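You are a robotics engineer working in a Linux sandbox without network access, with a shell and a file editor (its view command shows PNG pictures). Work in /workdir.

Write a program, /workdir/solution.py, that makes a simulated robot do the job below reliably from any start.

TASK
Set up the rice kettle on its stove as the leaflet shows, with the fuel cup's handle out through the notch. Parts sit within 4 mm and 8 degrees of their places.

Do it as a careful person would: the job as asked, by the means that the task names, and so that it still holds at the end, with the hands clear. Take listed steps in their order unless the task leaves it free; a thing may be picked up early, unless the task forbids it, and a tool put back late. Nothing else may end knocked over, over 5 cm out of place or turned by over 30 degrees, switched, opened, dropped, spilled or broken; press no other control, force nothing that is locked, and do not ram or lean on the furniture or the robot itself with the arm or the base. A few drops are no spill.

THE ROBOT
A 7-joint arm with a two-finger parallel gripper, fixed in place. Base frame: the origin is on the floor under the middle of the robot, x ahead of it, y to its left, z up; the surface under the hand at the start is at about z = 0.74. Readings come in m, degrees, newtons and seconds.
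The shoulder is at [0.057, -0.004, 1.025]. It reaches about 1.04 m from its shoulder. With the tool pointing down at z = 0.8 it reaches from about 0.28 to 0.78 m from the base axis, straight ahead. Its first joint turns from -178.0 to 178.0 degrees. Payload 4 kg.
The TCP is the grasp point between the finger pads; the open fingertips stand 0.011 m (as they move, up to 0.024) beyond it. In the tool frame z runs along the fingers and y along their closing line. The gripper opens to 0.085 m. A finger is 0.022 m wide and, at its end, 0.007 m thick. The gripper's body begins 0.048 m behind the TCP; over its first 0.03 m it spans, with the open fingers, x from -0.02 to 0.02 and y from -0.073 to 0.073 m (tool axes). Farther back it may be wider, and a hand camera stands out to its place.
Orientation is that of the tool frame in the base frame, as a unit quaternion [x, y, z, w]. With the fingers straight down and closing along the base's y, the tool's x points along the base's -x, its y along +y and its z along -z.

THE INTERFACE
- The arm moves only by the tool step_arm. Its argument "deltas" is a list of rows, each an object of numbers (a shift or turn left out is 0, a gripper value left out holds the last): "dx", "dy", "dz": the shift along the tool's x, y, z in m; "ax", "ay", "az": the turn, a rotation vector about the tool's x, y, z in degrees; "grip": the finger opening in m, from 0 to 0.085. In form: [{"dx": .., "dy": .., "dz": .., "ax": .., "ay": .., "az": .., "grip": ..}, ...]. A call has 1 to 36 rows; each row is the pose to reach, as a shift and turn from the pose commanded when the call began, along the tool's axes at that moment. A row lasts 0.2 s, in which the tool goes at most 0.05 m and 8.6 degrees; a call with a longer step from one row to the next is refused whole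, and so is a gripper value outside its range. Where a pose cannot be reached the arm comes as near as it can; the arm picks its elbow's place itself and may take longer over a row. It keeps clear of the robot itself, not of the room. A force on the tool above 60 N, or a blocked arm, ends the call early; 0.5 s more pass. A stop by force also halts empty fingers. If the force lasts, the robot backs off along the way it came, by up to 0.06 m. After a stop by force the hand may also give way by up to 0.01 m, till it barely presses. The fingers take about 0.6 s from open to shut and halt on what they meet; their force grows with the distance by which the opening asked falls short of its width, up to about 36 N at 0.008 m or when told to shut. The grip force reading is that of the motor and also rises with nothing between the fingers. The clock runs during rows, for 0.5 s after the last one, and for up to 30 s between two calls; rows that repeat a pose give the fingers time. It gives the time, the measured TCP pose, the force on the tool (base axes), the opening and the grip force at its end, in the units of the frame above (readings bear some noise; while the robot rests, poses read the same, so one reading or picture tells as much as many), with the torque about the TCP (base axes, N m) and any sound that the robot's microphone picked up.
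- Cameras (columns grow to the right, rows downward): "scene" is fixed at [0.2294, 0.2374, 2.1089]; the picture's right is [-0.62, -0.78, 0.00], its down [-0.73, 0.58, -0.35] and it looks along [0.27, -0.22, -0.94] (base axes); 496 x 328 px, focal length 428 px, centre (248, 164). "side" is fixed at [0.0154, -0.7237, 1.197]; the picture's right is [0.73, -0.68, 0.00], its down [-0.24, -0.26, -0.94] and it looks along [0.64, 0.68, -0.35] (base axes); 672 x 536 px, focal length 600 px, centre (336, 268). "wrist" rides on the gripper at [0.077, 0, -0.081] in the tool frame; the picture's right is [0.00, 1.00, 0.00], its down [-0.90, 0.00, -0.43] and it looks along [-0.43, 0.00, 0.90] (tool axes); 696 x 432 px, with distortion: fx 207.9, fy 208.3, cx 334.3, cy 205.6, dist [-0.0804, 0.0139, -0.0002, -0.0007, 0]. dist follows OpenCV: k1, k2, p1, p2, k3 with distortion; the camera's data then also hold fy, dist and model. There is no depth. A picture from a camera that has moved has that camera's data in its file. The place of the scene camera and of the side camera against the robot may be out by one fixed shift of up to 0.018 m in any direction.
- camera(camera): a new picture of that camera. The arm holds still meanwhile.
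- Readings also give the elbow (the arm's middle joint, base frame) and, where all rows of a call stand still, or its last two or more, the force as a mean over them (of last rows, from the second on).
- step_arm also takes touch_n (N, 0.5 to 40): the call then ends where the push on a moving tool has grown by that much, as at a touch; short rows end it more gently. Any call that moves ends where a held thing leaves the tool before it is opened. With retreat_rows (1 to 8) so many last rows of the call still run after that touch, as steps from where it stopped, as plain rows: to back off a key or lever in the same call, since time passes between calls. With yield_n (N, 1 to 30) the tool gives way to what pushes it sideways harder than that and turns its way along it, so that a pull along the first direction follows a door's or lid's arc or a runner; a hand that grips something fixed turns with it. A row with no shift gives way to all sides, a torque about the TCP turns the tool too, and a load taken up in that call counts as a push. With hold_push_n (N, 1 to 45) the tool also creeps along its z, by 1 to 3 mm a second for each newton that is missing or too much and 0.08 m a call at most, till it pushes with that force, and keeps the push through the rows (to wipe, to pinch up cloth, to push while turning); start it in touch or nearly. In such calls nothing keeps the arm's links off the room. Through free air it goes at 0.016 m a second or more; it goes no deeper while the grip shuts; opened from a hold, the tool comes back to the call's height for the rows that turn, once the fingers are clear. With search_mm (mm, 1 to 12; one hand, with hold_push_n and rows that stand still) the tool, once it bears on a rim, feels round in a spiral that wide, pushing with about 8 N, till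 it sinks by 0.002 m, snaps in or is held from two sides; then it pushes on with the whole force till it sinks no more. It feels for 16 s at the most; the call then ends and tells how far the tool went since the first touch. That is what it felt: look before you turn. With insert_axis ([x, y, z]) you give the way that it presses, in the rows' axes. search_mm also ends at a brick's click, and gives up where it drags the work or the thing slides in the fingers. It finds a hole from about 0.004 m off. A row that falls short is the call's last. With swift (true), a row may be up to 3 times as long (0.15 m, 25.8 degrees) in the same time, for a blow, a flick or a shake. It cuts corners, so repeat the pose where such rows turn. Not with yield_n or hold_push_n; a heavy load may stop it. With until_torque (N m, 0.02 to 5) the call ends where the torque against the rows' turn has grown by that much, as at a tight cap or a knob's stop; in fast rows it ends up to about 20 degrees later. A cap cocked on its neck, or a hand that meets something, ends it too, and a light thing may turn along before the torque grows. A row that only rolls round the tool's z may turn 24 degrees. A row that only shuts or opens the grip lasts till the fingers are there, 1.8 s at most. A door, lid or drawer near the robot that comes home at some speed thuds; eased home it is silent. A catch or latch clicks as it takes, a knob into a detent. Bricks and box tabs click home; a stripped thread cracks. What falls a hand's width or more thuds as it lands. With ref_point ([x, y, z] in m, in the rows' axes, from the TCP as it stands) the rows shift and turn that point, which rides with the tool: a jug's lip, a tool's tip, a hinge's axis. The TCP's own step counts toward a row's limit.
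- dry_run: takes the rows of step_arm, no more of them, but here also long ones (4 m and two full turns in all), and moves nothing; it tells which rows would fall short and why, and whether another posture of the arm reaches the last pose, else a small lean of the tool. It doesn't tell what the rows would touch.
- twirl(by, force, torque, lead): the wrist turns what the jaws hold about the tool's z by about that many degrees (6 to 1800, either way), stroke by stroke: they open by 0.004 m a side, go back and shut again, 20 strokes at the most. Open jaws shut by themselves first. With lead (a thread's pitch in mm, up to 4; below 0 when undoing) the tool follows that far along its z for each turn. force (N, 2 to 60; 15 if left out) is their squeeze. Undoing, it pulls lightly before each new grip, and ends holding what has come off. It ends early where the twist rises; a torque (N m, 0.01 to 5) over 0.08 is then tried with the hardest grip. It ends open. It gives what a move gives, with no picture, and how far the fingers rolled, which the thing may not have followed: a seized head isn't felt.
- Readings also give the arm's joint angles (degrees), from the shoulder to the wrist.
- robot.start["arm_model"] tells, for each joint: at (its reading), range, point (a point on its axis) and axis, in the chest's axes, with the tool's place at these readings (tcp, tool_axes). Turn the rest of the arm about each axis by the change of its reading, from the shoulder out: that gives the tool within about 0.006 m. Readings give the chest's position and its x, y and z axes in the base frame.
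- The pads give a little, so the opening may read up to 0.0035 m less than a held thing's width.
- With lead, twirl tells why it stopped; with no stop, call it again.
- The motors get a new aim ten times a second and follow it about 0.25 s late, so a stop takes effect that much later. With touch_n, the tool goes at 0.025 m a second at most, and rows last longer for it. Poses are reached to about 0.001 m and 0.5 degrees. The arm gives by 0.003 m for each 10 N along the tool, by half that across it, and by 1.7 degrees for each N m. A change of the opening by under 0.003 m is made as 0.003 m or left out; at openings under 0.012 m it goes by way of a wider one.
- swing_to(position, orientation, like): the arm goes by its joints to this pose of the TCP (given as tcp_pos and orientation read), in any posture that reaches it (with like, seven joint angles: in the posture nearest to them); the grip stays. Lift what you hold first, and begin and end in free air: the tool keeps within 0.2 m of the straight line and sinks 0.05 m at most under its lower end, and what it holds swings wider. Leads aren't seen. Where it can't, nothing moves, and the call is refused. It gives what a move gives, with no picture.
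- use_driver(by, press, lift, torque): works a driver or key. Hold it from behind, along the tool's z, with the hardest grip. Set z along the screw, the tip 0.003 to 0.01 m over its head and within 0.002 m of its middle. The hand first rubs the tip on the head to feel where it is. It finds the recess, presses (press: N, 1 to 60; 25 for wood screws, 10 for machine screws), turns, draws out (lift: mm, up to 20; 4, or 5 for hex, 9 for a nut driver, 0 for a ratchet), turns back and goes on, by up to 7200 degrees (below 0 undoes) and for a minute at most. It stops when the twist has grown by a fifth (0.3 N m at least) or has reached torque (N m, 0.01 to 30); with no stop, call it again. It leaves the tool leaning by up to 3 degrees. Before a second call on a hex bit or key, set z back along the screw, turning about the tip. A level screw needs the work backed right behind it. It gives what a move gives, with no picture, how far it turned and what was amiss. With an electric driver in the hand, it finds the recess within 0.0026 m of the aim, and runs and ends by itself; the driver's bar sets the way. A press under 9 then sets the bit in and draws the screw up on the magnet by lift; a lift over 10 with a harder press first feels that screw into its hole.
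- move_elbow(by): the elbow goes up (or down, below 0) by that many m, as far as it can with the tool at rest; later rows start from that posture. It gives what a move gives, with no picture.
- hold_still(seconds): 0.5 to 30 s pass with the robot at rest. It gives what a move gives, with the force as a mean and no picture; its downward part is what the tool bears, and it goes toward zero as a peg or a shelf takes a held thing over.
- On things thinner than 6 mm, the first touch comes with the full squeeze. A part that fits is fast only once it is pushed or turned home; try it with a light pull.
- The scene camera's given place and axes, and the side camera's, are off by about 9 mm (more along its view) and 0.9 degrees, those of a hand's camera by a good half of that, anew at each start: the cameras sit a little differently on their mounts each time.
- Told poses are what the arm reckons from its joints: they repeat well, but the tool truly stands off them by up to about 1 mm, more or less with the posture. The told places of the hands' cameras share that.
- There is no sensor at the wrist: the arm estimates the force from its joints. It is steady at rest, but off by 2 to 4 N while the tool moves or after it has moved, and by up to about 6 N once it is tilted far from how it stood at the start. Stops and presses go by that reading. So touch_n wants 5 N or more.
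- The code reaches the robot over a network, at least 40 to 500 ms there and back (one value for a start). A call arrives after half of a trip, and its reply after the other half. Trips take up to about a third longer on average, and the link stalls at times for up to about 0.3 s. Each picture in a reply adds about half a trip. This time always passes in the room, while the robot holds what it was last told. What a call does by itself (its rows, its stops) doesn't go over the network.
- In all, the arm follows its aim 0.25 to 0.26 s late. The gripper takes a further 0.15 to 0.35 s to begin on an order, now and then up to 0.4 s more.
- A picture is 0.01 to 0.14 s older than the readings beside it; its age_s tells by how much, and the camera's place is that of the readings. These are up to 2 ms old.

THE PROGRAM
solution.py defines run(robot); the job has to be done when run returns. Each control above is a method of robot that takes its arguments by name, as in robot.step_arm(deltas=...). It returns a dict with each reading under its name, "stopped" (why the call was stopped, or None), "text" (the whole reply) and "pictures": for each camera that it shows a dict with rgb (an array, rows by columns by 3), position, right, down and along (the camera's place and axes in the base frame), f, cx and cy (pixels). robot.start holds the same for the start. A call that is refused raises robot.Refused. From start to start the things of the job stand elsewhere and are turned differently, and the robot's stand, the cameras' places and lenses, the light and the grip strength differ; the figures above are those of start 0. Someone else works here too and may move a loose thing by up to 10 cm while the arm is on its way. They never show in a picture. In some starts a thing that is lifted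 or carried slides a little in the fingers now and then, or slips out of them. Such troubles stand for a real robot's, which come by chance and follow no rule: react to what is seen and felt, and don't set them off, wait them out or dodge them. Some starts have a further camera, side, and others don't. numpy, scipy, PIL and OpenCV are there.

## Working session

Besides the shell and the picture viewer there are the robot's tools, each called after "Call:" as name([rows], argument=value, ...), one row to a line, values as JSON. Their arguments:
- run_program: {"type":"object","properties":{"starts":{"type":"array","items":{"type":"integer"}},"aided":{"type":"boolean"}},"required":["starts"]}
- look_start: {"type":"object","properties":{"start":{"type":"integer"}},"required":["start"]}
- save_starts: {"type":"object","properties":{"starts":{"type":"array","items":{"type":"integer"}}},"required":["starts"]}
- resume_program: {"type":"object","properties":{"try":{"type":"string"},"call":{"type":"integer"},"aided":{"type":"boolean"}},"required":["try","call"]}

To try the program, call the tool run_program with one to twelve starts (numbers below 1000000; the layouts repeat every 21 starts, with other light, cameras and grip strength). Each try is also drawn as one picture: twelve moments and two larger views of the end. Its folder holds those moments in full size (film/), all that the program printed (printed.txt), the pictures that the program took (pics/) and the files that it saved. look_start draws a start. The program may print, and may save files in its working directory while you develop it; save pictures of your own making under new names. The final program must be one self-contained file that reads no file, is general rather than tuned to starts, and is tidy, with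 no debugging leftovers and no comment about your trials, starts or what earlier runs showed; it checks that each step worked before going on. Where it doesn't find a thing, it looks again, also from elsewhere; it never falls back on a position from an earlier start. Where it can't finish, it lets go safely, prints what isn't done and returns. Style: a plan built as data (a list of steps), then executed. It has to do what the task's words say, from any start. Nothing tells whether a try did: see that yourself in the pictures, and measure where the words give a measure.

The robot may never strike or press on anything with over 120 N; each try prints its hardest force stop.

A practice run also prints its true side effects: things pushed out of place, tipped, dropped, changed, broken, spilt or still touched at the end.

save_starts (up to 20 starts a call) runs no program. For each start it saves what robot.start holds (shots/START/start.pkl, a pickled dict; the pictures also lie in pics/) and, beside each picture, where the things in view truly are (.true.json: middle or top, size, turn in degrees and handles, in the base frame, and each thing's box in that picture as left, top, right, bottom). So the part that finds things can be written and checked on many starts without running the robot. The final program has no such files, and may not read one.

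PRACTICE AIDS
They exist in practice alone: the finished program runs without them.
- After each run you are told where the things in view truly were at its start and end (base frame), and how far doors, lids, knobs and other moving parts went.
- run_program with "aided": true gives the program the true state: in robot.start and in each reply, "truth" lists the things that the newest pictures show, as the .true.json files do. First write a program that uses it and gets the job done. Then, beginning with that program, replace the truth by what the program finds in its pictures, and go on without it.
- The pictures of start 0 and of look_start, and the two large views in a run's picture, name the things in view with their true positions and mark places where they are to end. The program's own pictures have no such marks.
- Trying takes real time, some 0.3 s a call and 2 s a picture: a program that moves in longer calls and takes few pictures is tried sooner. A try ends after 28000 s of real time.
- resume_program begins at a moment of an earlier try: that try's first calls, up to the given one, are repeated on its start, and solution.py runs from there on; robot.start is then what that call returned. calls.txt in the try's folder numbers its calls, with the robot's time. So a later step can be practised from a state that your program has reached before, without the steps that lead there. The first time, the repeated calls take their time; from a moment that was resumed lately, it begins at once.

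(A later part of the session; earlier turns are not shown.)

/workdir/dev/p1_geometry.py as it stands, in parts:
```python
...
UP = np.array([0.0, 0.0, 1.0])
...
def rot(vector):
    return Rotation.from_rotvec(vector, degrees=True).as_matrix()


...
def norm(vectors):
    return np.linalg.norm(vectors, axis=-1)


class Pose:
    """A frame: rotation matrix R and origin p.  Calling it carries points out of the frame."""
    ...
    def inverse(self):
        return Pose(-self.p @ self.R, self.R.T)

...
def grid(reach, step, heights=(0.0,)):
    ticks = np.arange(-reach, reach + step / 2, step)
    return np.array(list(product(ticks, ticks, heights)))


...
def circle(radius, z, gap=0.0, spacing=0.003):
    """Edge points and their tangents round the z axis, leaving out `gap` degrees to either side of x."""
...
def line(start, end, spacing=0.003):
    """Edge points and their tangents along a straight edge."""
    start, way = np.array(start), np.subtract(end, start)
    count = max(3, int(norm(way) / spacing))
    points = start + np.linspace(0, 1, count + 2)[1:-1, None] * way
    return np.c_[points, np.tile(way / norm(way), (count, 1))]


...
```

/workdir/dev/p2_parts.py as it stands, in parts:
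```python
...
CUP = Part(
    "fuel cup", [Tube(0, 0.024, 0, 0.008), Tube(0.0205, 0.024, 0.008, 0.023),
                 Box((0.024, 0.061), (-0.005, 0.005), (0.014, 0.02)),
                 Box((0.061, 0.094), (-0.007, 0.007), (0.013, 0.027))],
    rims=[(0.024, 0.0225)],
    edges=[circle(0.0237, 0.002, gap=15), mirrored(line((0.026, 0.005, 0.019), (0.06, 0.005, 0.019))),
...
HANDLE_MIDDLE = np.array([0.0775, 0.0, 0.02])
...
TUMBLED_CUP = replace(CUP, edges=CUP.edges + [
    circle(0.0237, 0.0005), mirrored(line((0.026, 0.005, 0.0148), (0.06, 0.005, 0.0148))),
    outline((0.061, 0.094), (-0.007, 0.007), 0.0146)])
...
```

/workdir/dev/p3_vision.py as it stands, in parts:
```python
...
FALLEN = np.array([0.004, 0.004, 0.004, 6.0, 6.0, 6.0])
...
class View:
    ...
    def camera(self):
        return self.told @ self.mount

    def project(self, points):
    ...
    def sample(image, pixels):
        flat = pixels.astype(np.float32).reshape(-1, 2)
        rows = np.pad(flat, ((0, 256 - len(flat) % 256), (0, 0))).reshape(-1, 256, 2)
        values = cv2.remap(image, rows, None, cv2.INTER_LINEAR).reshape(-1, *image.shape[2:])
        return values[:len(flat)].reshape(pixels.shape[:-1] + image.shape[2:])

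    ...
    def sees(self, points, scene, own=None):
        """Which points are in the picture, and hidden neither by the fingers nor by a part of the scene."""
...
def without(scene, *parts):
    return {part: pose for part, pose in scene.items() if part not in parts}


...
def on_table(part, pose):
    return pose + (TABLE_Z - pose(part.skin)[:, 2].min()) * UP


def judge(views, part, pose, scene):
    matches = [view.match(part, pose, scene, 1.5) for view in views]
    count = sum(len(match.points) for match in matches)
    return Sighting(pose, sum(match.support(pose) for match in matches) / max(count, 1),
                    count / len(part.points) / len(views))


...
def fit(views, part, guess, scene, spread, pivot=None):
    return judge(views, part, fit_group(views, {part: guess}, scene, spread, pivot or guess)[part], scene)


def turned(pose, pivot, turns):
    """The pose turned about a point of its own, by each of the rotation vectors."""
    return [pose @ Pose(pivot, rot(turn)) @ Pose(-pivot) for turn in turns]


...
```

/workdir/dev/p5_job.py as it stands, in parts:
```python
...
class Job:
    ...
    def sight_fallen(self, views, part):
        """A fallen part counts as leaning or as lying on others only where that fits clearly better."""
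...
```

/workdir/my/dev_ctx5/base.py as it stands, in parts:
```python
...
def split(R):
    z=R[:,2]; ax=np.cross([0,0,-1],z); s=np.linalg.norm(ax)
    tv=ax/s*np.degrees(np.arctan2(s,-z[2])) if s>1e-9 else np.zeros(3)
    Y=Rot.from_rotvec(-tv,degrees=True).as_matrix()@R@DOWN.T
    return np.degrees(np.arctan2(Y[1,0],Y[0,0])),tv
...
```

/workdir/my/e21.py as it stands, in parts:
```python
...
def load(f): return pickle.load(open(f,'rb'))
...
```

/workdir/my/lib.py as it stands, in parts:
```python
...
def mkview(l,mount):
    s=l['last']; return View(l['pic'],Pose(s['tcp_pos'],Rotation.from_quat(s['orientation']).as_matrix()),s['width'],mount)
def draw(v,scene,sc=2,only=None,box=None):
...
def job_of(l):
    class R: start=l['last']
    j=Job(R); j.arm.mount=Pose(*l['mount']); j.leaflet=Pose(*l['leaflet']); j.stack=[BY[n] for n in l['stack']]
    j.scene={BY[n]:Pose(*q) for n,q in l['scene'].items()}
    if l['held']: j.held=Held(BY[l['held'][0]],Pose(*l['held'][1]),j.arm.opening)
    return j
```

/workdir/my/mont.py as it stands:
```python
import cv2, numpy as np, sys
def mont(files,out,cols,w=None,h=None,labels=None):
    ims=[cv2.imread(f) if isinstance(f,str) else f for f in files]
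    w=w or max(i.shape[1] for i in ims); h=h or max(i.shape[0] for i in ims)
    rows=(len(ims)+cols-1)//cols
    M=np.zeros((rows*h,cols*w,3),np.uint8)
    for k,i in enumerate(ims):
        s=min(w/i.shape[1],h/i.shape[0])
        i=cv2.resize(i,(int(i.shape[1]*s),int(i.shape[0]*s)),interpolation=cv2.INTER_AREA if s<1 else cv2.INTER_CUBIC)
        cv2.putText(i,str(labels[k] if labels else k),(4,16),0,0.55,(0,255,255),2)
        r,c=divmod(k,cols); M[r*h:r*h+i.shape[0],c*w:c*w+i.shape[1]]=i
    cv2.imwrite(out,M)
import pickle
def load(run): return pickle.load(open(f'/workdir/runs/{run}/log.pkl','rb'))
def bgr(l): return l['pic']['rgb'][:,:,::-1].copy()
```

```bash
cd /workdir/dev && sed -n 331,660p p5_job.py; cd /workdir; ls; ls my | tail -80 | tr '\n' ' '; cat my/e40.py; cat my/both.sh
```

```text
    def travel(self, goal, opening=None):
        """Goes up, across and down to the goal, over the parts and clear of the leaflet."""
        arm, body, start = self.arm, self.body(opening), self.arm.aim
        pacing = dict(pace=0.03, turn=7.0) if self.held else {}
        poses = [start] + arm.path(start, goal, **pacing)
        needs = np.array([self.safe_height(pose, body) for pose in poses])
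        needs[[0, -1]] = np.maximum(needs[[0, -1]], [start.p[2], goal.p[2]])
        rows = np.arange(len(poses))
        heights = (needs - 0.02 * np.maximum(np.abs(rows[:, None] - rows) - 1, 0)).max(1)
        poses = [into_reach(at_height(pose, z)) for pose, z in zip(poses, heights)]
        for row in rows[1:-1]:
            for _ in range(min(row, len(poses) - 1 - row, 8)):
                if self.backdrop_gap(poses[row](body)) > 0.01:
                    break
                poses[row] += (-0.01, 0, 0)
        if heights[0] > start.p[2] + 0.002:
            poses[:1] = arm.path(start, poses[0], **pacing)
        self.follow(poses, opening)
        if not self.held:
            arm.raise_elbow()
        if norm(poses[-1].p - goal.p) > 0.001:
            self.go(goal, **pacing)

    def go(self, goal, opening=None, **pacing):
        self.follow(self.arm.path(self.arm.aim, goal, **pacing), opening)

    def follow(self, poses, opening):
        try:
            self.arm.move(poses, opening)
        finally:
            self.check_hold()

    def check_hold(self):
        held = self.held
        if held and self.arm.opening < held.width - 0.003:
            self.scene[held.part], self.fallen, self.held = self.arm.pose @ held.pose, held.part, None
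            self.doubt |= norm((self.scene[held.part].p - self.scene[SLAB].p)[:2]) < 0.16
            raise Setback(f"the {held.part.name} slipped out of the fingers")

    # -------------------------------------------------------------------------------------- planning

    def goal(self, step):
        slab, base = self.scene[SLAB].p, self.scene[step.base].p
        off = (base - slab) * [1, 1, 0]
        place = slab + off * max(0.0, 1 - step.play / (norm(off) + 1e-9)) + step.level * UP
        return Pose.upright(place, self.leaflet.yaw if step.part is STOVE else self.scene[STOVE].yaw)

    def seatings(self, step):
        """The poses that look the same as the goal; tipped toward the robot if the arm does not reach them level."""
        part, goal = step.part, self.goal(step)
        hands = [pinch.grip(part).hand for pinch in PINCHES[part]]
        for tip in (0.0, 2.5, 5.0):
            attitude = rot(tip * heading(azimuth(goal.p) - 90)) @ goal.R
            place = goal.p + part.radius * np.sin(np.radians(tip)) * UP
            poses = [Pose(place, attitude @ rot(turn * UP)) for turn in np.arange(0, 360, part.period or 15)]
            if any(in_reach(pose @ hand + step.rise * UP) for pose, hand in product(poses, hands)):
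                break
        return poses

    def cost(self, hand, opening, scene, rise, margin=0.003):
        """How awkward a pose of the hand is; infinite where it cannot be taken."""
        outward, sideways = np.abs(hand.R[:, 2] @ rot(azimuth(hand(WRIST)) * UP))[:2]
        within_joints = abs(roll(hand)) < 158 - 50 * sideways and outward < 0.62
        if not (within_joints and in_reach(hand) and in_reach(hand + rise * UP)):
            return np.inf
        points = hand(hand_points(opening))
        gap = min(clearance(points, scene), self.backdrop_gap(points))
        if gap < margin or points[:, 2].min() < TABLE_Z + 0.001:
            return np.inf
        stretch = norm(hand(WRIST) - SHOULDER)
        return (max(0.0, 0.025 - gap) * 200 + max(0.0, abs(roll(hand)) - 130) / 10
                + max(0.0, stretch - 0.66) * 20 + max(0.0, 0.32 + 0.2 * sideways - stretch) * 20)

    def plan_direct(self, step, pose):
        """The handiest grip that takes the part at `pose` and also sets it in its place, with its seating; or None."""
        part, best = step.part, (np.inf, None)
        loose = without(self.scene, part, *self.stack)
        goals = self.seatings(step)
        for pinch in PINCHES[part]:
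            grip = pinch.grip(part)
            hand = grip.hand
            taking = self.cost(pose @ hand, grip.opening, without(self.scene, part), LOOK_HEIGHT)
            if taking >= best[0]:
                continue
            for goal in sorted(goals, key=lambda g: abs(roll(g @ hand) - roll(pose @ hand))):
                cost = taking + abs(roll(goal @ hand) - roll(pose @ hand)) / 120
                if cost < best[0]:
                    cost += self.cost(goal @ hand, pinch.width + 0.01, loose, step.rise)
                    best = min(best, (cost, (grip, goal)), key=lambda option: option[0])
        return best[1]

    def handiest(self, part, pose, options):
        """Of (handicap, grip) pairs, the grip that takes the part at `pose` most easily, or None."""
        others, best = without(self.scene, part), (np.inf, None)
        for handicap, grip in sorted(options, key=lambda option: option[0]):
            cost, hand = handicap, pose @ grip.hand
            for opening in (grip.opening, grip.width):
                if cost < best[0]:
                    cost = max(cost, handicap + self.cost(hand, opening, others, LOOK_HEIGHT, margin=-0.001))
            if cost < best[0] and part.distance(grip.hand(hand_points(grip.opening))).min() > 0.0005:
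                best = cost, grip
        return best[1]

    def plan_shift(self, part):
        """The handiest grip, upright or leaning, that lifts the part where it is."""
        if part is self.fallen:
            options = righting_grips(part, self.scene[part])
        elif self.piled(part):
            options = [(abs(lean) / 5, pinch.grip(part, lean, room=0.012))
                       for lean, pinch in product((0, 10, -10), PINCHES[part])]
        else:
            options = shifting_grips(part)
        grip = self.handiest(part, self.scene[part], options)
        if grip is None:
            self.fallen = part  # it may not lie as was thought
            raise Setback(f"no grip reaches the {part.name}")
        return grip

    def free_spots(self, part, pose):
        """Clear poses on the table within easy reach for a part that is held at `pose`, the handiest first."""
        attitude = resting_attitude(part, self.held.pose) if part is self.fallen else rot(pose.yaw * UP)
        turns = range(-180, 180, 30) if part is self.fallen else (0, 45, -45, 90, -90) if part.period else (0,)
        nearest = 0.45 if part is self.fallen else 0.36
        level, spots = on_table(part, Pose(R=attitude)).p[2], []
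        for shift, turn in product(grid(0.36, 0.03), turns):
            spot = Pose(np.r_[(pose.p + shift)[:2], level], rot(turn * UP) @ attitude)
            if not (nearest < norm((spot.p - BASE_AXIS)[:2]) < 0.64 and spot.p[0] > 0.4 and abs(spot.p[1]) < 0.48):
                continue
            gap = clearance(spot(part.skin[::3]), self.scene)
            if gap > 0.025:
                way = np.vstack([Pose(p, spot.R)(part.skin[::3]) for p in np.linspace(pose.p, spot.p, 8)[2:]])
                effort = norm(shift) + 3 * headroom(way, self.scene, 0.008) + separation(pose, spot)[1] / 2000
                spots.append((effort + 3 * max(0.0, 0.06 - gap), spot))
        return [spot for _, spot in sorted(spots, key=lambda option: option[0])]

    # -------------------------------------------------------------------------------------- handling

    def reach_for(self, part, grip):
        """Brings the open fingers round the part."""
        arm = self.arm
        self.travel(self.scene[part] @ grip.hand + LOOK_HEIGHT * UP, grip.opening)
        view = arm.look()
        if self.follow_moved(view) or not (self.refresh(view, part) or part is self.fallen):
            raise Setback(f"the {part.name} or a part near it has been moved")
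        hand = self.scene[part] @ grip.hand
        self.go(self.scene[part] @ (grip.hand + grip.back), pace=0.02)
        if arm.feel_toward(hand, 0.005, 8.0) and arm.pose.p[2] > hand.p[2] + 0.003:
            raise Setback(f"the fingers met something on the way to the {part.name}")

    def pick(self, part, grip):
        """Takes the part and lifts it a little."""
        arm = self.arm
        self.reach_for(part, grip)
        arm.grip(0.0)
        if abs(arm.opening - grip.width) > 0.004:
            arm.grip(grip.opening)
            raise Setback(f"the fingers did not close on the {part.name}")
        self.held = Held(part, arm.pose.inverse @ self.scene.pop(part), min(arm.opening, grip.width))
        self.go(arm.aim + CARRY_HEIGHT * UP, pace=0.008)
        self.measure_held(self.look())

    def drag(self, step, grip):
        """Slides a part that is too far off for a square grip nearer, with the open fingers astride it."""
        part = step.part
        pose, others = self.scene[part], without(self.scene, part)
        ways = [length * heading(azimuth(pose.p) + 180 + turn)
                for length, turn in product(np.arange(0.03, 0.2, 0.02), (0, 20, -20))]
        ways = [way for way in ways
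                if all(clearance((pose + share * way)(part.skin), others) > 0.008 for share in (0.3, 0.6, 1.0))]
        if not ways:
            raise Setback(f"there is no room to slide the {part.name}")
        way = next((way for way in ways if self.plan_direct(step, pose + 0.8 * way)), ways[-1])
        self.reach_for(part, grip)
        self.go(self.arm.aim + way, pace=0.008)
        self.scene[part] += way
        self.go(self.arm.aim + -0.04 * self.arm.aim.R[:, 2], pace=0.012)

    def release(self):
        """Opens the jaws a little and draws them straight up; from a tumbled part, back along their length."""
        arm, held = self.arm, self.held
        self.scene[held.part], self.held = arm.pose @ held.pose, None
        arm.grip(max(held.width + 0.008, 0.018))
        self.go(into_reach(arm.aim + 0.04 * (-arm.aim.R[:, 2] if held.part is self.fallen else UP)), pace=0.012)
        self.go(into_reach(arm.aim + 0.04 * UP), max(held.width + 0.02, 0.05), pace=0.02)

    def set_down(self, fits=lambda spot: True):
        """Sets the held part on the nearest free spot of the table that fits."""
        arm, held = self.arm, self.held
        for spot in self.free_spots(held.part, arm.pose @ held.pose):
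            hand = spot @ held.pose.inverse
            if self.cost(hand, held.width + 0.02, self.scene, 0.08) < 3 and fits(spot):
                self.travel(hand + CARRY_HEIGHT * UP)
                arm.feel_toward(hand + -0.003 * UP, 0.002, 6.0)
                self.check_hold()
                self.release()
                self.scene[held.part] = spot
                return
        raise Setback(f"there is no room for the {held.part.name}")

    def seat(self, step, seating):
        """Lines the held part up over its place and lowers it until it sits at the right depth."""
        arm, held, part = self.arm, self.held, step.part
        offset = self.goal(step).inverse @ seating

        def placing():
            return self.goal(step) @ offset @ held.pose.inverse

        away = ((arm.pose @ held.pose).p - self.scene[SLAB].p)[:2]
        aside = np.clip(norm(away), 0.13, 0.15) * heading(bearing(away))
        for leeway in (0.0035, 0.0035, 0.0035, 0.01):
            beside = placing() + aside + step.hover * UP
            self.travel(into_reach(at_height(beside, max(beside.p[2], self.safe_height(beside, self.body())))))
            before = self.measure_held(self.look())
            self.doubt = True
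            self.travel(placing() + step.hover * UP)
            view = arm.look()
            seen = fit([view], part, view.hand @ held.pose, {}, IN_HAND / 4)
            if seen.quality < 0.6 * before.quality:
                continue
            held.pose = view.hand.inverse @ seen.pose
            if not self.refresh_stack([view], {part: seen.pose}):
                raise Setback("the stack is not where it was")
            hand = placing()
            self.go(hand + (step.hover - 0.005) * UP, pace=0.004, turn=3.0)
            if not arm.feel_toward(hand + 0.009 * UP, 0.004, 7.0):
                arm.feel_toward(hand + -0.001 * UP, 0.0015, 7.0)
            self.check_hold()
            if arm.pose.p[2] < hand.p[2] + leeway:
                return
            self.go(hand + step.hover * UP, pace=0.01)
        raise Setback(f"the {part.name} did not sink into its place")

    def recover(self, part):
        """Finds a fallen part.  A tumbled fuel block or cup is set on the table, more upright each time."""
        def helps(spot):
            if part is CUP or spot.tilt < 45:
                return True
            grip = self.handiest(part, spot, righting_grips(part, spot))
            return grip and resting_tilt(part, grip.hand, grip.width) < spot.tilt - 45

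        self.trace(part)
        pose = self.scene[part]
        if (part is CUP and pose.tilt > 15) or (part is FUEL and (pose.tilt > 1 or pose.p[2] > TABLE_Z + 0.001)):
            self.pick(part, self.plan_shift(part))
            self.set_down(helps)
        else:
            self.fallen = None

    def advance(self, step):
        """Takes the next action that brings the step's part toward its place."""
        part = step.part
        strays = [later.part for later in PLAN if self.piled(later.part) and later.part not in self.stack]
        if strays:
            self.doubt = True
            self.pick(strays[-1], self.plan_shift(strays[-1]))
            return self.set_down()
        self.locate(part)
        plan = self.plan_direct(step, self.scene[part])
        if plan is None:
            grip = self.plan_shift(part)
            if grip.canted:
                return self.drag(step, grip)
            self.pick(part, grip)
            return self.set_down(lambda spot: self.plan_direct(step, spot))
        grip, seating = plan
        self.pick(part, grip)
        self.seat(step, seating)
        self.release()

    def remaining(self, plan):
        return [step for step in plan if step.part not in self.stack]

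    def carry_out(self, plan):
        """Works through the plan; after a setback it goes on from what it then sees."""
        setbacks = Counter()
        for _ in range(MOST_ACTIONS):
            if not (self.remaining(plan) or self.doubt) or MOST_REPEATS in setbacks.values():
                return
            try:
                if self.held:
                    self.set_down()
                self.mend_posture()
                if not self.stack:
                    self.take_stock()
                elif self.fallen:
                    self.recover(self.fallen)
                elif self.doubt:
                    self.inspect()
                else:
                    self.advance(self.remaining(plan)[0])
            except Setback as setback:
                print(f"Setback: {setback}.")
                setbacks[str(setback)] += 1

    def withdraw(self):
        """Puts down what is still in the hand and takes the hand up, clear of everything."""
        arm = self.arm
        with suppress(Setback):
            if self.held:
                self.set_down()
        with suppress(Setback):
            if self.held:
                arm.feel_toward(at_height(arm.aim, TABLE_Z), 0.004, 6.0)
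                self.release()
        with suppress(Setback):
            self.go(into_reach(at_height(arm.aim, max(arm.aim.p[2], SURVEY_Z))))


def run(robot):
    job = Job(robot)
    try:
        job.carry_out(PLAN)
    finally:
        job.withdraw()
    undone = [step.part.name for step in job.remaining(PLAN)]
    if undone or job.doubt:
        print("Not finished. Not in place:", ", ".join(undone) or "none known, but the last check failed")
    else:
        print("The rice kettle is set up.")
dev
my
pics
runs
shots
solution.py
start0
dev_ctx7 drops.py e1.py e10.py e11.py e12.py e13.py e14.py e15.py e2.py e20.py e21.py e22.py e23.py e24.py e25.py e26.py e27.py e28.py e29.py e3.py e30.py e31.py e32.py e33.py e34.py e35.py e36.py e37.py e38.py e39.py e4.py e40.py e5.py e6.py e7.py e8.py e9.py f5000.pkl falls.pkl final_bbae.py final_ctx6a.py final_ctx6b.py final_ctx7a.py fuels.pkl he0.pkl he1.pkl lay.py layouts.pkl leaf0.png lib.py m1.py m2.py m3.py m4.py m5.py m6.py meas.py mont.py mounts.pkl moved.py o.png o0.png o1.png o1.txt ov.py parts0.png patchA.py patchB.py pics.py sc1.png sc2.png sh.py slides.py stove2.pkl t1.py t2.sh tr.sh v5.py wr1.png from lib import *
import sys,time,lib
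if len(sys.argv)>2 and sys.argv[2]!='-': exec(open(sys.argv[2]).read(),lib.__dict__)
from lib import *
only=[int(x) for x in sys.argv[3].split(',')] if len(sys.argv)>3 else None
C=list(enumerate(pickle.load(open('cups2.pkl','rb')))); k0=int(sys.argv[1]); Z=np.zeros((1,3)); ims=[]
if only: C=[C[k] for k in only]
for k,(n,t,ls) in C[k0::2]:
    j=job_of(ls[2]); vs=[mkview(l,j.arm.mount) for l in ls]; t0=time.time(); b=j.scene[CUP].p; sc=without(j.scene,CUP)
    top=max([q.p[2]+p.height for p,q in sc.items() if norm((q.p-b)[:2])<0.08]+[0.767])+0.01
    pose=j.sight_tumbled(vs,CUP,top)
    if pose is None: print(k,n[-4:],t['tilt'],'NONE',round(norm((b-t['centre'])[:2]),3)); continue
    e=norm(pose((0.035,0,0.0135))-t['centre'])*1e3
    print(k,n[-4:],t['tilt'],round(pose.tilt),'err',round(e,1),'q',round(judge(vs,TUMBLED_CUP,pose,sc).quality,2),round(time.time()-t0),'s','BAD' if e>4 or abs(pose.tilt-t['tilt'])>8 else '',flush=True)
    pickle.dump((pose.p,pose.R),open(f'cupfound{k}.pkl','wb'))
export OMP_NUM_THREADS=1 OPENBLAS_NUM_THREADS=1; f=$1; shift; (timeout 570 python3 $f 0 "$@" > a.txt 2>&1 &  timeout 570 python3 $f 1 "$@" > b.txt 2>&1; wait); cat a.txt b.txt
```

```bash
cd /workdir/my && cat lib.py; python3 - <<'E'
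from lib import *
C=pickle.load(open('cups2.pkl','rb'))
for k,(n,t,ls) in enumerate(C): print(k,n[-14:],t['tilt'],np.round(t['centre'],3),t.get('yaw'),t.get('foot_top_z'),len(ls))
E
```

```text
import glob,pickle,json
exec(''.join(open(f).read() for f in sorted(glob.glob('/workdir/dev/p[1-9]_*.py'))))
from mont import *
NAMES={'slab':SLAB,'stove':STOVE,'cup':CUP,'block':FUEL,'ring':RING,'kettle':KETTLE,'insert':STEAMER,'lid':LID}
def tposes(truth):
    out={}
    for t in truth or []:
        p=NAMES.get(t['name'].split()[-1])
        if p is None: continue
        c=np.array(t['centre']); c[2]=t['foot_top_z'][0]; yaw=t['yaw']-90
        if p is CUP: c=c-0.035*heading(yaw)
        out[p]=Pose.upright(c,yaw)
    return out
def mkview(l,mount):
    s=l['last']; return View(l['pic'],Pose(s['tcp_pos'],Rotation.from_quat(s['orientation']).as_matrix()),s['width'],mount)
def draw(v,scene,sc=2,only=None,box=None):
    im=cv2.resize(v.rgb[:,:,::-1].clip(0,255).astype(np.uint8),None,fx=sc,fy=sc,interpolation=cv2.INTER_CUBIC)
    cs,_=cv2.findContours(cv2.resize(v.free,None,fx=sc,fy=sc).astype(np.uint8),cv2.RETR_LIST,cv2.CHAIN_APPROX_SIMPLE); cv2.drawContours(im,cs,-1,(255,0,255),1)
    for p,pose in scene.items():
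        if only and p not in only: continue
        P=pose(p.points); ok=v.sees(P,scene,own=p)
        for u in v.project(P[ok]): cv2.circle(im,tuple(int(round(16*((x+.5)*sc-.5))) for x in u),12,(0,255,0),-1,cv2.LINE_AA,4)
    if box: im=im[box[1]*sc:box[3]*sc,box[0]*sc:box[2]*sc]
    return im.copy()
def shot(s):
    d=pickle.load(open(f'/workdir/shots/{s}/start.pkl','rb')); T=[]
    for f in glob.glob(f'/workdir/shots/{s}/pics/*.true.json'): T+=json.load(open(f))['things']
    return dict(pic=d['pictures']['wrist'],last=d,truth=T,tag=str(s))
BY={p.name:p for p in PARTS}
def job_of(l):
    class R: start=l['last']
    j=Job(R); j.arm.mount=Pose(*l['mount']); j.leaflet=Pose(*l['leaflet']); j.stack=[BY[n] for n in l['stack']]
    j.scene={BY[n]:Pose(*q) for n,q in l['scene'].items()}
    if l['held']: j.held=Held(BY[l['held'][0]],Pose(*l['held'][1]),j.arm.opening)
    return j
0 053_start4000 52 [ 0.513 -0.006  0.812] -134.0 [0.754, 0.87] 3
1 053_start4001 46 [ 0.499 -0.019  0.809] -128.0 [0.754, 0.863] 3
2 053_start4002 82 [0.621 0.152 0.809] 29.0 [0.749, 0.87] 3
3 053_start4003 84 [ 0.541 -0.02   0.813] 19.0 [0.75, 0.875] 3
4 053_start4004 90 [0.626 0.137 0.758] -138.0 [0.723, 0.792] 3
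5 053_start4005 90 [0.452 0.277 0.758] 168.0 [0.723, 0.792] 3
6 053_start4006 51 [ 0.498 -0.026  0.811] -106.0 [0.753, 0.869] 3
7 034_start22 42 [0.562 0.077 0.807] -125.0 [0.755, 0.859] 3
8 040_start52 0 [0.511 0.148 0.754] -66.0 [0.74, 0.767] 3
9 053_start4000 0 [0.553 0.377 0.754] 91.0 [0.74, 0.767] 3
10 057_start4200 0 [0.402 0.144 0.754] 43.0 [0.74, 0.767] 3
11 057_start4200 0 [0.402 0.144 0.754] 43.0 [0.74, 0.767] 3
12 057_start4201 44 [0.568 0.042 0.809] -35.0 [0.757, 0.861] 3
13 057_start4201 69 [0.558 0.029 0.824] -28.0 [0.764, 0.884] 3
14 057_start4201 0 [0.467 0.226 0.754] -120.0 [0.74, 0.767] 3
15 057_start4202 118 [0.555 0.04  0.816] 78.0 [0.754, 0.877] 3
16 057_start4202 0 [0.486 0.159 0.754] 25.0 [0.74, 0.767] 3
17 057_start4203 18 [0.379 0.125 0.77 ] -85.0 [0.739, 0.801] 3
18 057_start4203 10 [0.409 0.329 0.751] -126.0 [0.726, 0.776] 3
19 057_start4203 10 [0.409 0.329 0.751] -126.0 [0.726, 0.776] 3
20 057_start4204 17 [0.675 0.006 0.771] -84.0 [0.74, 0.803] 3
21 057_start4205 177 [0.461 0.22  0.752] 100.0 [0.735, 0.769] 3
22 057_start4205 177 [0.461 0.22  0.752] 100.0 [0.735, 0.769] 3
23 057_start4206 10 [0.513 0.164 0.751] -29.0 [0.727, 0.775] 3
24 057_start4206 10 [0.513 0.164 0.751] -29.0 [0.727, 0.775] 3
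25 057_start4207 18 [0.58  0.092 0.77 ] -94.0 [0.739, 0.802] 3
26 057_start4207 0 [0.484 0.294 0.754] -136.0 [0.74, 0.767] 3
27 057_start4208 0 [0.663 0.437 0.754] 74.0 [0.74, 0.767] 3
28 057_start4208 172 [0.588 0.235 0.76 ] 96.0 [0.739, 0.782] 3
29 057_start4208 172 [0.588 0.235 0.76 ] 96.0 [0.739, 0.782] 3
30 057_start4208 177 [0.536 0.228 0.752] 60.0 [0.735, 0.769] 3
31 057_start4209 88 [ 0.52  -0.026  0.813] 34.0 [0.75, 0.876] 3
32 057_start4209 0 [0.615 0.15  0.754] 14.0 [0.74, 0.767] 3
```

```bash
cd /workdir/my && cat > e41.py <<'E'
from lib import *
import sys
C=pickle.load(open('cups2.pkl','rb')); rows=[]
for k in map(int,sys.argv[1].split(',')):
    n,t,ls=C[k]; j=job_of(ls[2]); row=[]
    for l in ls:
        v=mkview(l,j.arm.mount); u=v.project(np.array([t['centre']]))[0].round().astype(int)
        im=cv2.copyMakeBorder(np.asarray(l['pic']['rgb'])[:,:,::-1].astype(np.uint8),200,200,200,200,0)
        c=im[u[1]+200-70:u[1]+200+70,u[0]+200-70:u[0]+200+70]
        c=cv2.resize(c,None,fx=2.4,fy=2.4,interpolation=cv2.INTER_CUBIC); cv2.putText(c,f"{k} t{t['tilt']}",(4,16),0,0.6,(0,255,0),2); row.append(c)
    rows.append(np.vstack(row))
cv2.imwrite('o.png',np.hstack(rows))
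E
python3 e41.py 21,30,28,10,23
```

```text
(no output)
```

View /workdir/my/o.png

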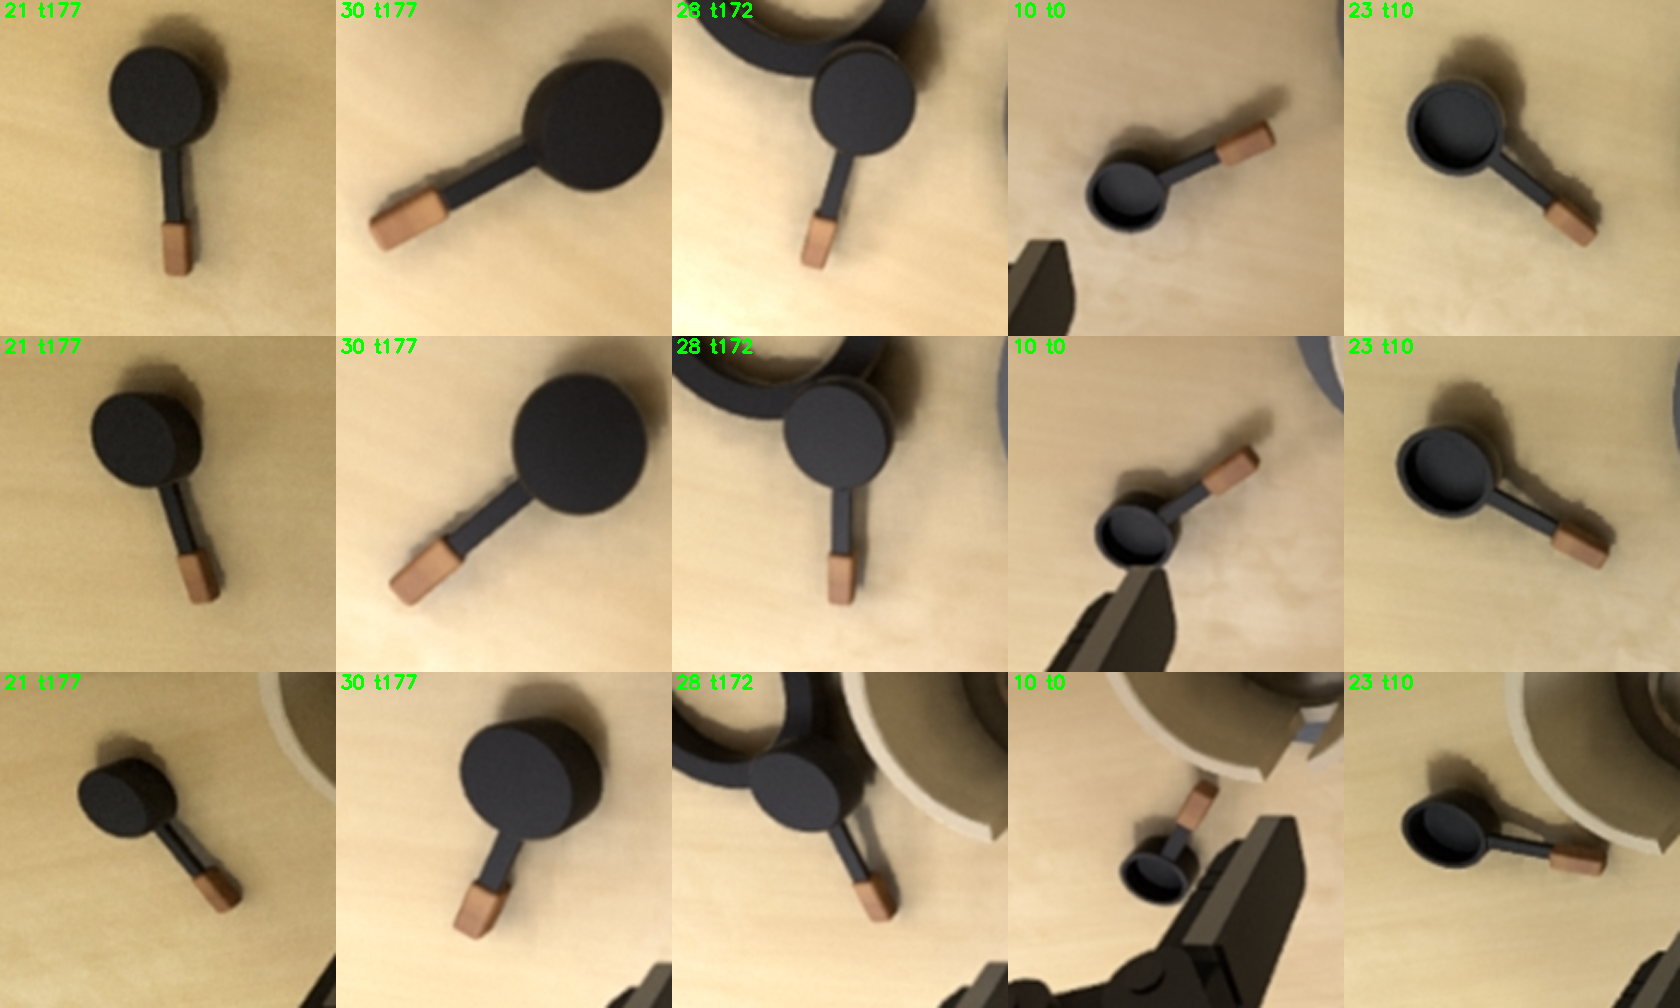

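```bash
cd /workdir/my && cat > e42.py <<'E'
from lib import *
import sys,time
C=list(enumerate(pickle.load(open('cups2.pkl','rb')))); k0=int(sys.argv[1])
def uneven(v,pose,sc):
    P=pose(grid(0.02,0.002,[0.023])); P=P[norm(pose.inverse(P)[:,:2])<0.0185]
    ok=v.sees(P,sc)
    if ok.mean()<0.7: return None
    g=v.sample(v.tints[...,2],v.project(P[ok]))
    return round(float(np.percentile(g,85)-np.percentile(g,10)),2)
for k,(n,t,ls) in C[k0::2]:
    j=job_of(ls[2]); vs=[mkview(l,j.arm.mount) for l in ls]; t0=time.time(); sc=without(j.scene,CUP)
    pose=j.sight_fallen(vs,CUP)
    if pose is None: print(k,n[-4:],t['tilt'],'NONE'); continue
    e=norm(pose((0.035,0,0.0135))-t['centre'])*1e3
    print(k,n[-4:],t['tilt'],round(pose.tilt),'err',round(e,1),'q',round(judge(vs,CUP,pose,sc).quality,2),[uneven(v,pose,sc) for v in vs],round(time.time()-t0),flush=True)
    pickle.dump((pose.p,pose.R),open(f'cupfallen{k}.pkl','wb'))
E
bash both.sh e42.py | sort -n
```

```text
0 4000 52 NONE
1 4001 46 47 err 2.5 q 0.44 [0.32, 0.49, 1.45] 10
2 4002 82 NONE
3 4003 84 NONE
4 4004 90 NONE
5 4005 90 NONE
6 4006 51 NONE
7 rt22 42 NONE
8 rt52 0 0 err 1.2 q 0.74 [0.85, 1.25, 1.27] 12
9 4000 0 0 err 1.3 q 0.67 [0.84, 1.34, 1.59] 9
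10 4200 0 0 err 1.7 q 0.63 [1.74, 1.72, 1.52] 11
11 4200 0 0 err 0.8 q 0.74 [1.62, 0.95, 0.54] 4
12 4201 44 NONE
13 4201 69 NONE
14 4201 0 0 err 0.5 q 0.73 [0.67, 0.99, 1.49] 4
15 4202 118 NONE
16 4202 0 0 err 0.6 q 0.73 [1.55, 0.98, 0.67] 9
17 4203 18 NONE
18 4203 10 10 err 0.5 q 0.74 [0.87, 0.98, 1.92] 11
19 4203 10 10 err 0.5 q 0.71 [1.93, 1.5, 0.83] 6
20 4204 17 15 err 3.3 q 0.52 [1.45, 1.71, 1.05] 9
21 4205 177 0 err 3.8 q 0.41 [0.1, 0.09, 0.13] 11
22 4205 177 0 err 1.6 q 0.39 [0.13, 0.33, 0.08] 4
23 4206 10 0 err 2.7 q 0.53 [1.45, 1.66, 1.55] 11
24 4206 10 10 err 0.8 q 0.64 [1.76, 1.23, 0.7] 3
25 4207 18 NONE
26 4207 0 0 err 1.5 q 0.75 [0.9, 1.36, 1.58] 10
27 4208 0 0 err 0.8 q 0.7 [0.91, 1.28, 1.77] 8
28 4208 172 17 err 3.7 q 0.59 [0.12, 0.11, 0.06] 10
29 4208 172 17 err 3.9 q 0.58 [0.12, 0.33, 0.05] 8
30 4208 177 NONE
31 4209 88 NONE
32 4209 0 0 err 0.9 q 0.73 [1.42, 1.05, 0.8] 7
```

```bash
cd /workdir/my && bash both.sh e40.py - 8,9,10,14,17,18,20,21,22,23,25,28,29,30 | sort -n; cat > e43.py <<'E'
from lib import *
import sys
C=pickle.load(open('cups2.pkl','rb')); rows=[]
for k in map(int,sys.argv[1].split(',')):
    n,t,ls=C[k]; j=job_of(ls[2]); row=[]; pose=Pose(*pickle.load(open(f'cupfound{k}.pkl','rb')))
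    for l in ls:
        v=mkview(l,j.arm.mount); u=v.project(np.array([t['centre']]))[0].round().astype(int)
        im=draw(v,{**without(j.scene,CUP),TUMBLED_CUP:pose},sc=2,only=[TUMBLED_CUP])
        im=cv2.copyMakeBorder(im,400,400,400,400,0)
        c=im[2*u[1]+400-130:2*u[1]+400+130,2*u[0]+400-130:2*u[0]+400+130].copy()
        cv2.putText(c,f"{k} t{t['tilt']} f{pose.tilt:.0f}",(4,16),0,0.6,(0,255,0),2); row.append(c)
    rows.append(np.vstack(row))
cv2.imwrite('o.png',np.hstack(rows))
E
python3 e43.py 17,20,25,21,28,30
```

```text
8 rt52 0 1 err 1.0 q 0.74 16 s 
9 4000 0 3 err 1.1 q 0.63 16 s 
10 4200 0 4 err 0.9 q 0.63 17 s 
14 4201 0 169 err 5.1 q 0.58 17 s BAD
17 4203 18 174 err 5.2 q 0.49 16 s BAD
18 4203 10 176 err 2.4 q 0.58 16 s BAD
20 4204 17 17 err 6.1 q 0.5 17 s BAD
21 4205 177 162 err 17.4 q 0.35 17 s BAD
22 4205 177 165 err 7.9 q 0.46 17 s BAD
23 4206 10 161 err 2.9 q 0.56 17 s BAD
25 4207 18 16 err 4.3 q 0.52 17 s BAD
28 4208 172 173 err 1.3 q 0.59 18 s 
29 4208 172 16 err 3.8 q 0.56 17 s BAD
30 4208 177 169 err 3.1 q 0.51 17 s 
```

View /workdir/my/o.png

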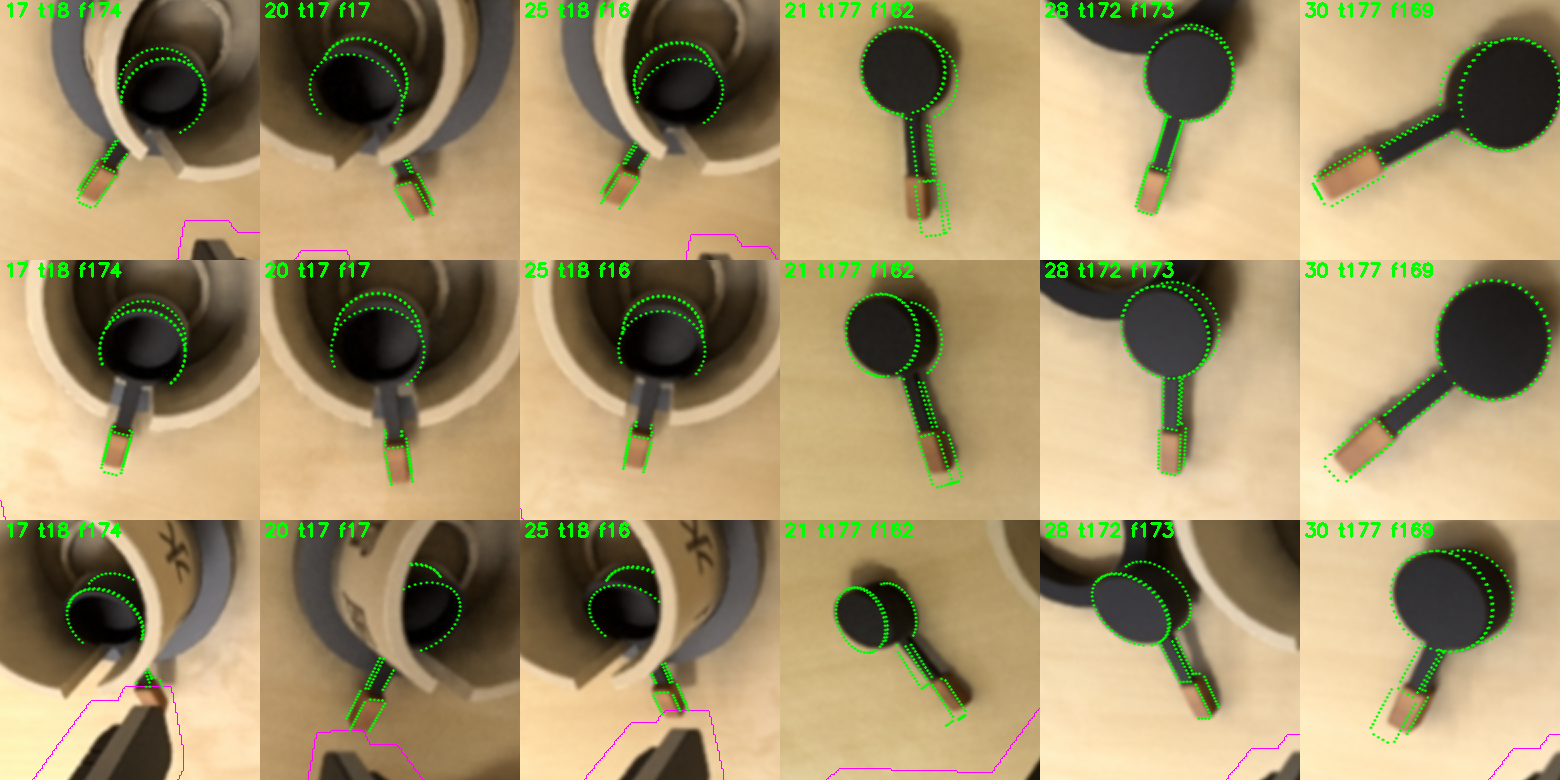

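```bash
cd /workdir/my && cat > patchC.py <<'E'
BOWL_MIDDLE = 0.0115 * UP
def shows_right_end(views, pose, scene):
    """Whether the pictures show the cup's hollow, which is unevenly lit, just where they look into it."""
    disc, votes = np.vstack([circle(radius, 0)[:, :3] for radius in (0.006, 0.012, 0.015, 0.0175)]), 0
    for view in views:
        way = pose.inverse(view.camera.p) - BOWL_MIDDLE
        points = pose(disc + 0.023 * (way[2] > 0) * UP)
        points = points[view.sees(points, scene)]
        if abs(way[2]) > 0.7 * norm(way) and len(points) > 0.7 * len(disc):
            dark, light = np.percentile(view.sample(view.tints[..., 2], view.project(points)), (8, 80))
            votes += np.sign(way[2]) * np.clip(light - dark - 0.4, -0.3, 0.3)
    return votes >= 0

def find_tumbled_cup(views, handle, scene):
    """The fuel cup with its handle near `handle`: first the way to the bowl, then the roll about that line."""
    def refined(poses, measure, *stages):
        ranked = partial(ranked_overlays, views, TUMBLED_CUP, scene=scene, measure=measure)
        for (angle, step), pivot in product(stages, (HANDLE_MIDDLE, BOWL_MIDDLE)):
            poses = [max(pose, on_table(CUP, pose), key=lambda option: option.p[2]) for pose in poses]
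            poses = [ranked(turned(pose, pivot, angle * nudges), step * cube)[0] for pose in poses]
        return ranked(poses, np.zeros((1, 3)))

    cube, nudges = grid(1, 1, range(-1, 2)), np.vstack([np.zeros(3), np.diag([2.5, 1, 1]), -np.diag([2.5, 1, 1])])
    poses = [Pose(handle, rot(yaw * UP) @ rot((0, pitch, 0))) @ Pose(-HANDLE_MIDDLE)
             for yaw, pitch in product(range(0, 360, 12), range(24, -90, -12))]
    pose = refined(refined(poses, paint_overlay)[:3], paint_overlay, (6, 0.003), (4, 0.003))[0]
    poses = turned(pose, HANDLE_MIDDLE, [(angle, 0, 0) for angle in range(0, 360, 30)])
    poses = refined(poses, paint_overlay, (6, 0.003), (3, 0.002))
    poses = [pose for pose in poses if shows_right_end(views, pose, scene)] or poses
    for stages in (((3, 0.001), (2, 0.001)), ((2, 0.001), (1, 0.0005))):
        poses = refined(poses, full_overlay, *stages)[:4]
        poses = [fit(views, TUMBLED_CUP, pose, scene, FALLEN).pose for pose in poses]
    poses = [pose for pose in poses if shows_right_end(views, pose, scene)] or poses
    return judge(views, TUMBLED_CUP, refined(poses, full_overlay)[0], scene)
E
bash both.sh e40.py patchC.py | sort -n
```

```text
0 4000 52 46 err 3.0 q 0.29 22 s 
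1 4001 46 123 err 4.7 q 0.41 20 s BAD
2 4002 82 83 err 1.8 q 0.47 23 s 
3 4003 84 84 err 0.4 q 0.4 23 s 
4 4004 90 89 err 0.9 q 0.41 21 s 
5 4005 90 90 err 1.0 q 0.57 21 s 
6 4006 51 119 err 4.8 q 0.46 22 s BAD
7 rt22 42 44 err 1.5 q 0.48 21 s 
8 rt52 0 6 err 1.7 q 0.7 20 s 
9 4000 0 1 err 1.2 q 0.67 20 s 
10 4200 0 2 err 1.4 q 0.64 22 s 
11 4200 0 2 err 0.8 q 0.68 22 s 
12 4201 44 127 err 5.6 q 0.35 21 s BAD
13 4201 69 71 err 0.5 q 0.47 22 s 
14 4201 0 1 err 0.5 q 0.69 20 s 
15 4202 118 118 err 0.9 q 0.45 22 s 
16 4202 0 4 err 0.6 q 0.69 21 s 
17 4203 18 18 err 3.5 q 0.56 20 s 
18 4203 10 10 err 0.4 q 0.7 21 s 
19 4203 10 10 err 0.5 q 0.66 21 s 
20 4204 17 16 err 6.3 q 0.49 20 s BAD
21 4205 177 168 err 8.2 q 0.46 20 s BAD
22 4205 177 175 err 0.7 q 0.62 20 s 
23 4206 10 9 err 1.0 q 0.58 21 s 
24 4206 10 10 err 0.6 q 0.6 20 s 
25 4207 18 17 err 3.8 q 0.51 20 s 
26 4207 0 0 err 1.5 q 0.7 23 s 
27 4208 0 1 err 0.9 q 0.66 21 s 
28 4208 172 173 err 1.3 q 0.59 20 s 
29 4208 172 173 err 0.3 q 0.57 20 s 
30 4208 177 174 err 1.0 q 0.64 20 s 
31 4209 88 87 err 0.4 q 0.45 21 s 
32 4209 0 0 err 1.4 q 0.69 21 s 
```

```bash
cd /workdir/my && python3 - <<'E'
s=open('patchC.py').read()
s=s.replace("    return votes >= 0\n","    return votes >= 0 or 30 < pose.tilt < 150\n")
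s=s.replace("""    return judge(views, TUMBLED_CUP, refined(poses, full_overlay)[0], scene)""","""    if DBG:
        for p in poses: print(round(p.tilt), p(HANDLE_MIDDLE).round(4), p(BOWL_MIDDLE).round(4), [round(sum(m(v,TUMBLED_CUP,p,np.zeros((1,3)),scene) for v in views)[0]) for m in (paint_overlay,overlay)], handle)
    return judge(views, TUMBLED_CUP, refined(poses, full_overlay)[0], scene)""")
open('patchC.py','w').write("DBG=1\n"+s)
E
bash both.sh e40.py patchC.py 21,22,20,1,6,12
```

```text
168 [0.4211 0.1996 0.7592] [0.4944 0.2253 0.7528] [537, 217] [0.42565133 0.1951383  0.767     ]
161 [0.4234 0.1961 0.7722] [0.4947 0.2232 0.7559] [429, 165] [0.42565133 0.1951383  0.767     ]
140 [0.4249 0.1956 0.7744] [0.4988 0.2176 0.7628] [361, 155] [0.42565133 0.1951383  0.767     ]
46 [0.4318 0.1872 0.7876] [0.4983 0.2183 0.7614] [286, 163] [0.42565133 0.1951383  0.767     ]
21 4205 177 168 err 8.2 q 0.46 21 s BAD
17 [0.6271 0.0009 0.7664] [0.7028 0.0132 0.7802] [250, 136] [0.6292153  0.00207791 0.767     ]
16 [0.6268 0.001  0.7658] [0.7027 0.0127 0.7791] [252, 142] [0.6292153  0.00207791 0.767     ]
16 [0.627 0.001 0.766] [0.7028 0.0128 0.7797] [250, 139] [0.6292153  0.00207791 0.767     ]
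14 [0.6259 0.0011 0.7656] [0.7026 0.0104 0.7761] [258, 135] [0.6292153  0.00207791 0.767     ]
20 4204 17 16 err 6.3 q 0.49 20 s BAD
53 [ 0.4761 -0.0279  0.8464] [ 0.5216 -0.0259  0.7832] [465, 179] [ 0.47345848 -0.02570541  0.847     ]
53 [ 0.4761 -0.0279  0.8464] [ 0.5216 -0.0259  0.7831] [465, 179] [ 0.47345848 -0.02570541  0.847     ]
53 [ 0.4761 -0.0279  0.8464] [ 0.5216 -0.0259  0.7832] [465, 179] [ 0.47345848 -0.02570541  0.847     ]
118 [ 0.4743 -0.0274  0.8464] [ 0.5218 -0.0263  0.7846] [432, 159] [ 0.47345848 -0.02570541  0.847     ]
6 4006 51 53 err 1.8 q 0.53 24 s 
175 [0.4181 0.2125 0.7488] [0.4949 0.2259 0.7508] [514, 283] [0.4208832  0.21409496 0.747     ]
171 [0.4179 0.2126 0.7491] [0.4947 0.2254 0.7508] [503, 281] [0.4208832  0.21409496 0.747     ]
159 [0.42   0.2134 0.7489] [0.4968 0.2248 0.7554] [445, 196] [0.4208832  0.21409496 0.747     ]
31 [0.418  0.2106 0.7551] [0.4948 0.2235 0.7586] [318, 124] [0.4208832  0.21409496 0.747     ]
22 4205 177 175 err 0.7 q 0.62 22 s 
47 [ 0.4757 -0.0094  0.844 ] [ 0.5212 -0.03    0.7841] [441, 150] [ 0.47741683 -0.00818021  0.842     ]
47 [ 0.4757 -0.0094  0.844 ] [ 0.5212 -0.03    0.7842] [441, 150] [ 0.47741683 -0.00818021  0.842     ]
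47 [ 0.4756 -0.0094  0.844 ] [ 0.521  -0.0299  0.7841] [441, 149] [ 0.47741683 -0.00818021  0.842     ]
47 [ 0.4757 -0.0093  0.8439] [ 0.5212 -0.03    0.7841] [440, 150] [ 0.47741683 -0.00818021  0.842     ]
1 4001 46 47 err 1.4 q 0.46 23 s 
45 [0.5517 0.0218 0.8441] [0.5828 0.0603 0.7839] [406, 138] [0.55055059 0.02188581 0.842     ]
45 [0.5517 0.0218 0.8441] [0.5828 0.0603 0.7838] [406, 138] [0.55055059 0.02188581 0.842     ]
45 [0.5517 0.0218 0.8441] [0.5828 0.0603 0.7839] [406, 138] [0.55055059 0.02188581 0.842     ]
126 [0.5508 0.0203 0.8409] [0.5835 0.0607 0.7828] [402, 125] [0.55055059 0.02188581 0.842     ]
12 4201 44 45 err 0.8 q 0.44 24 s 
```

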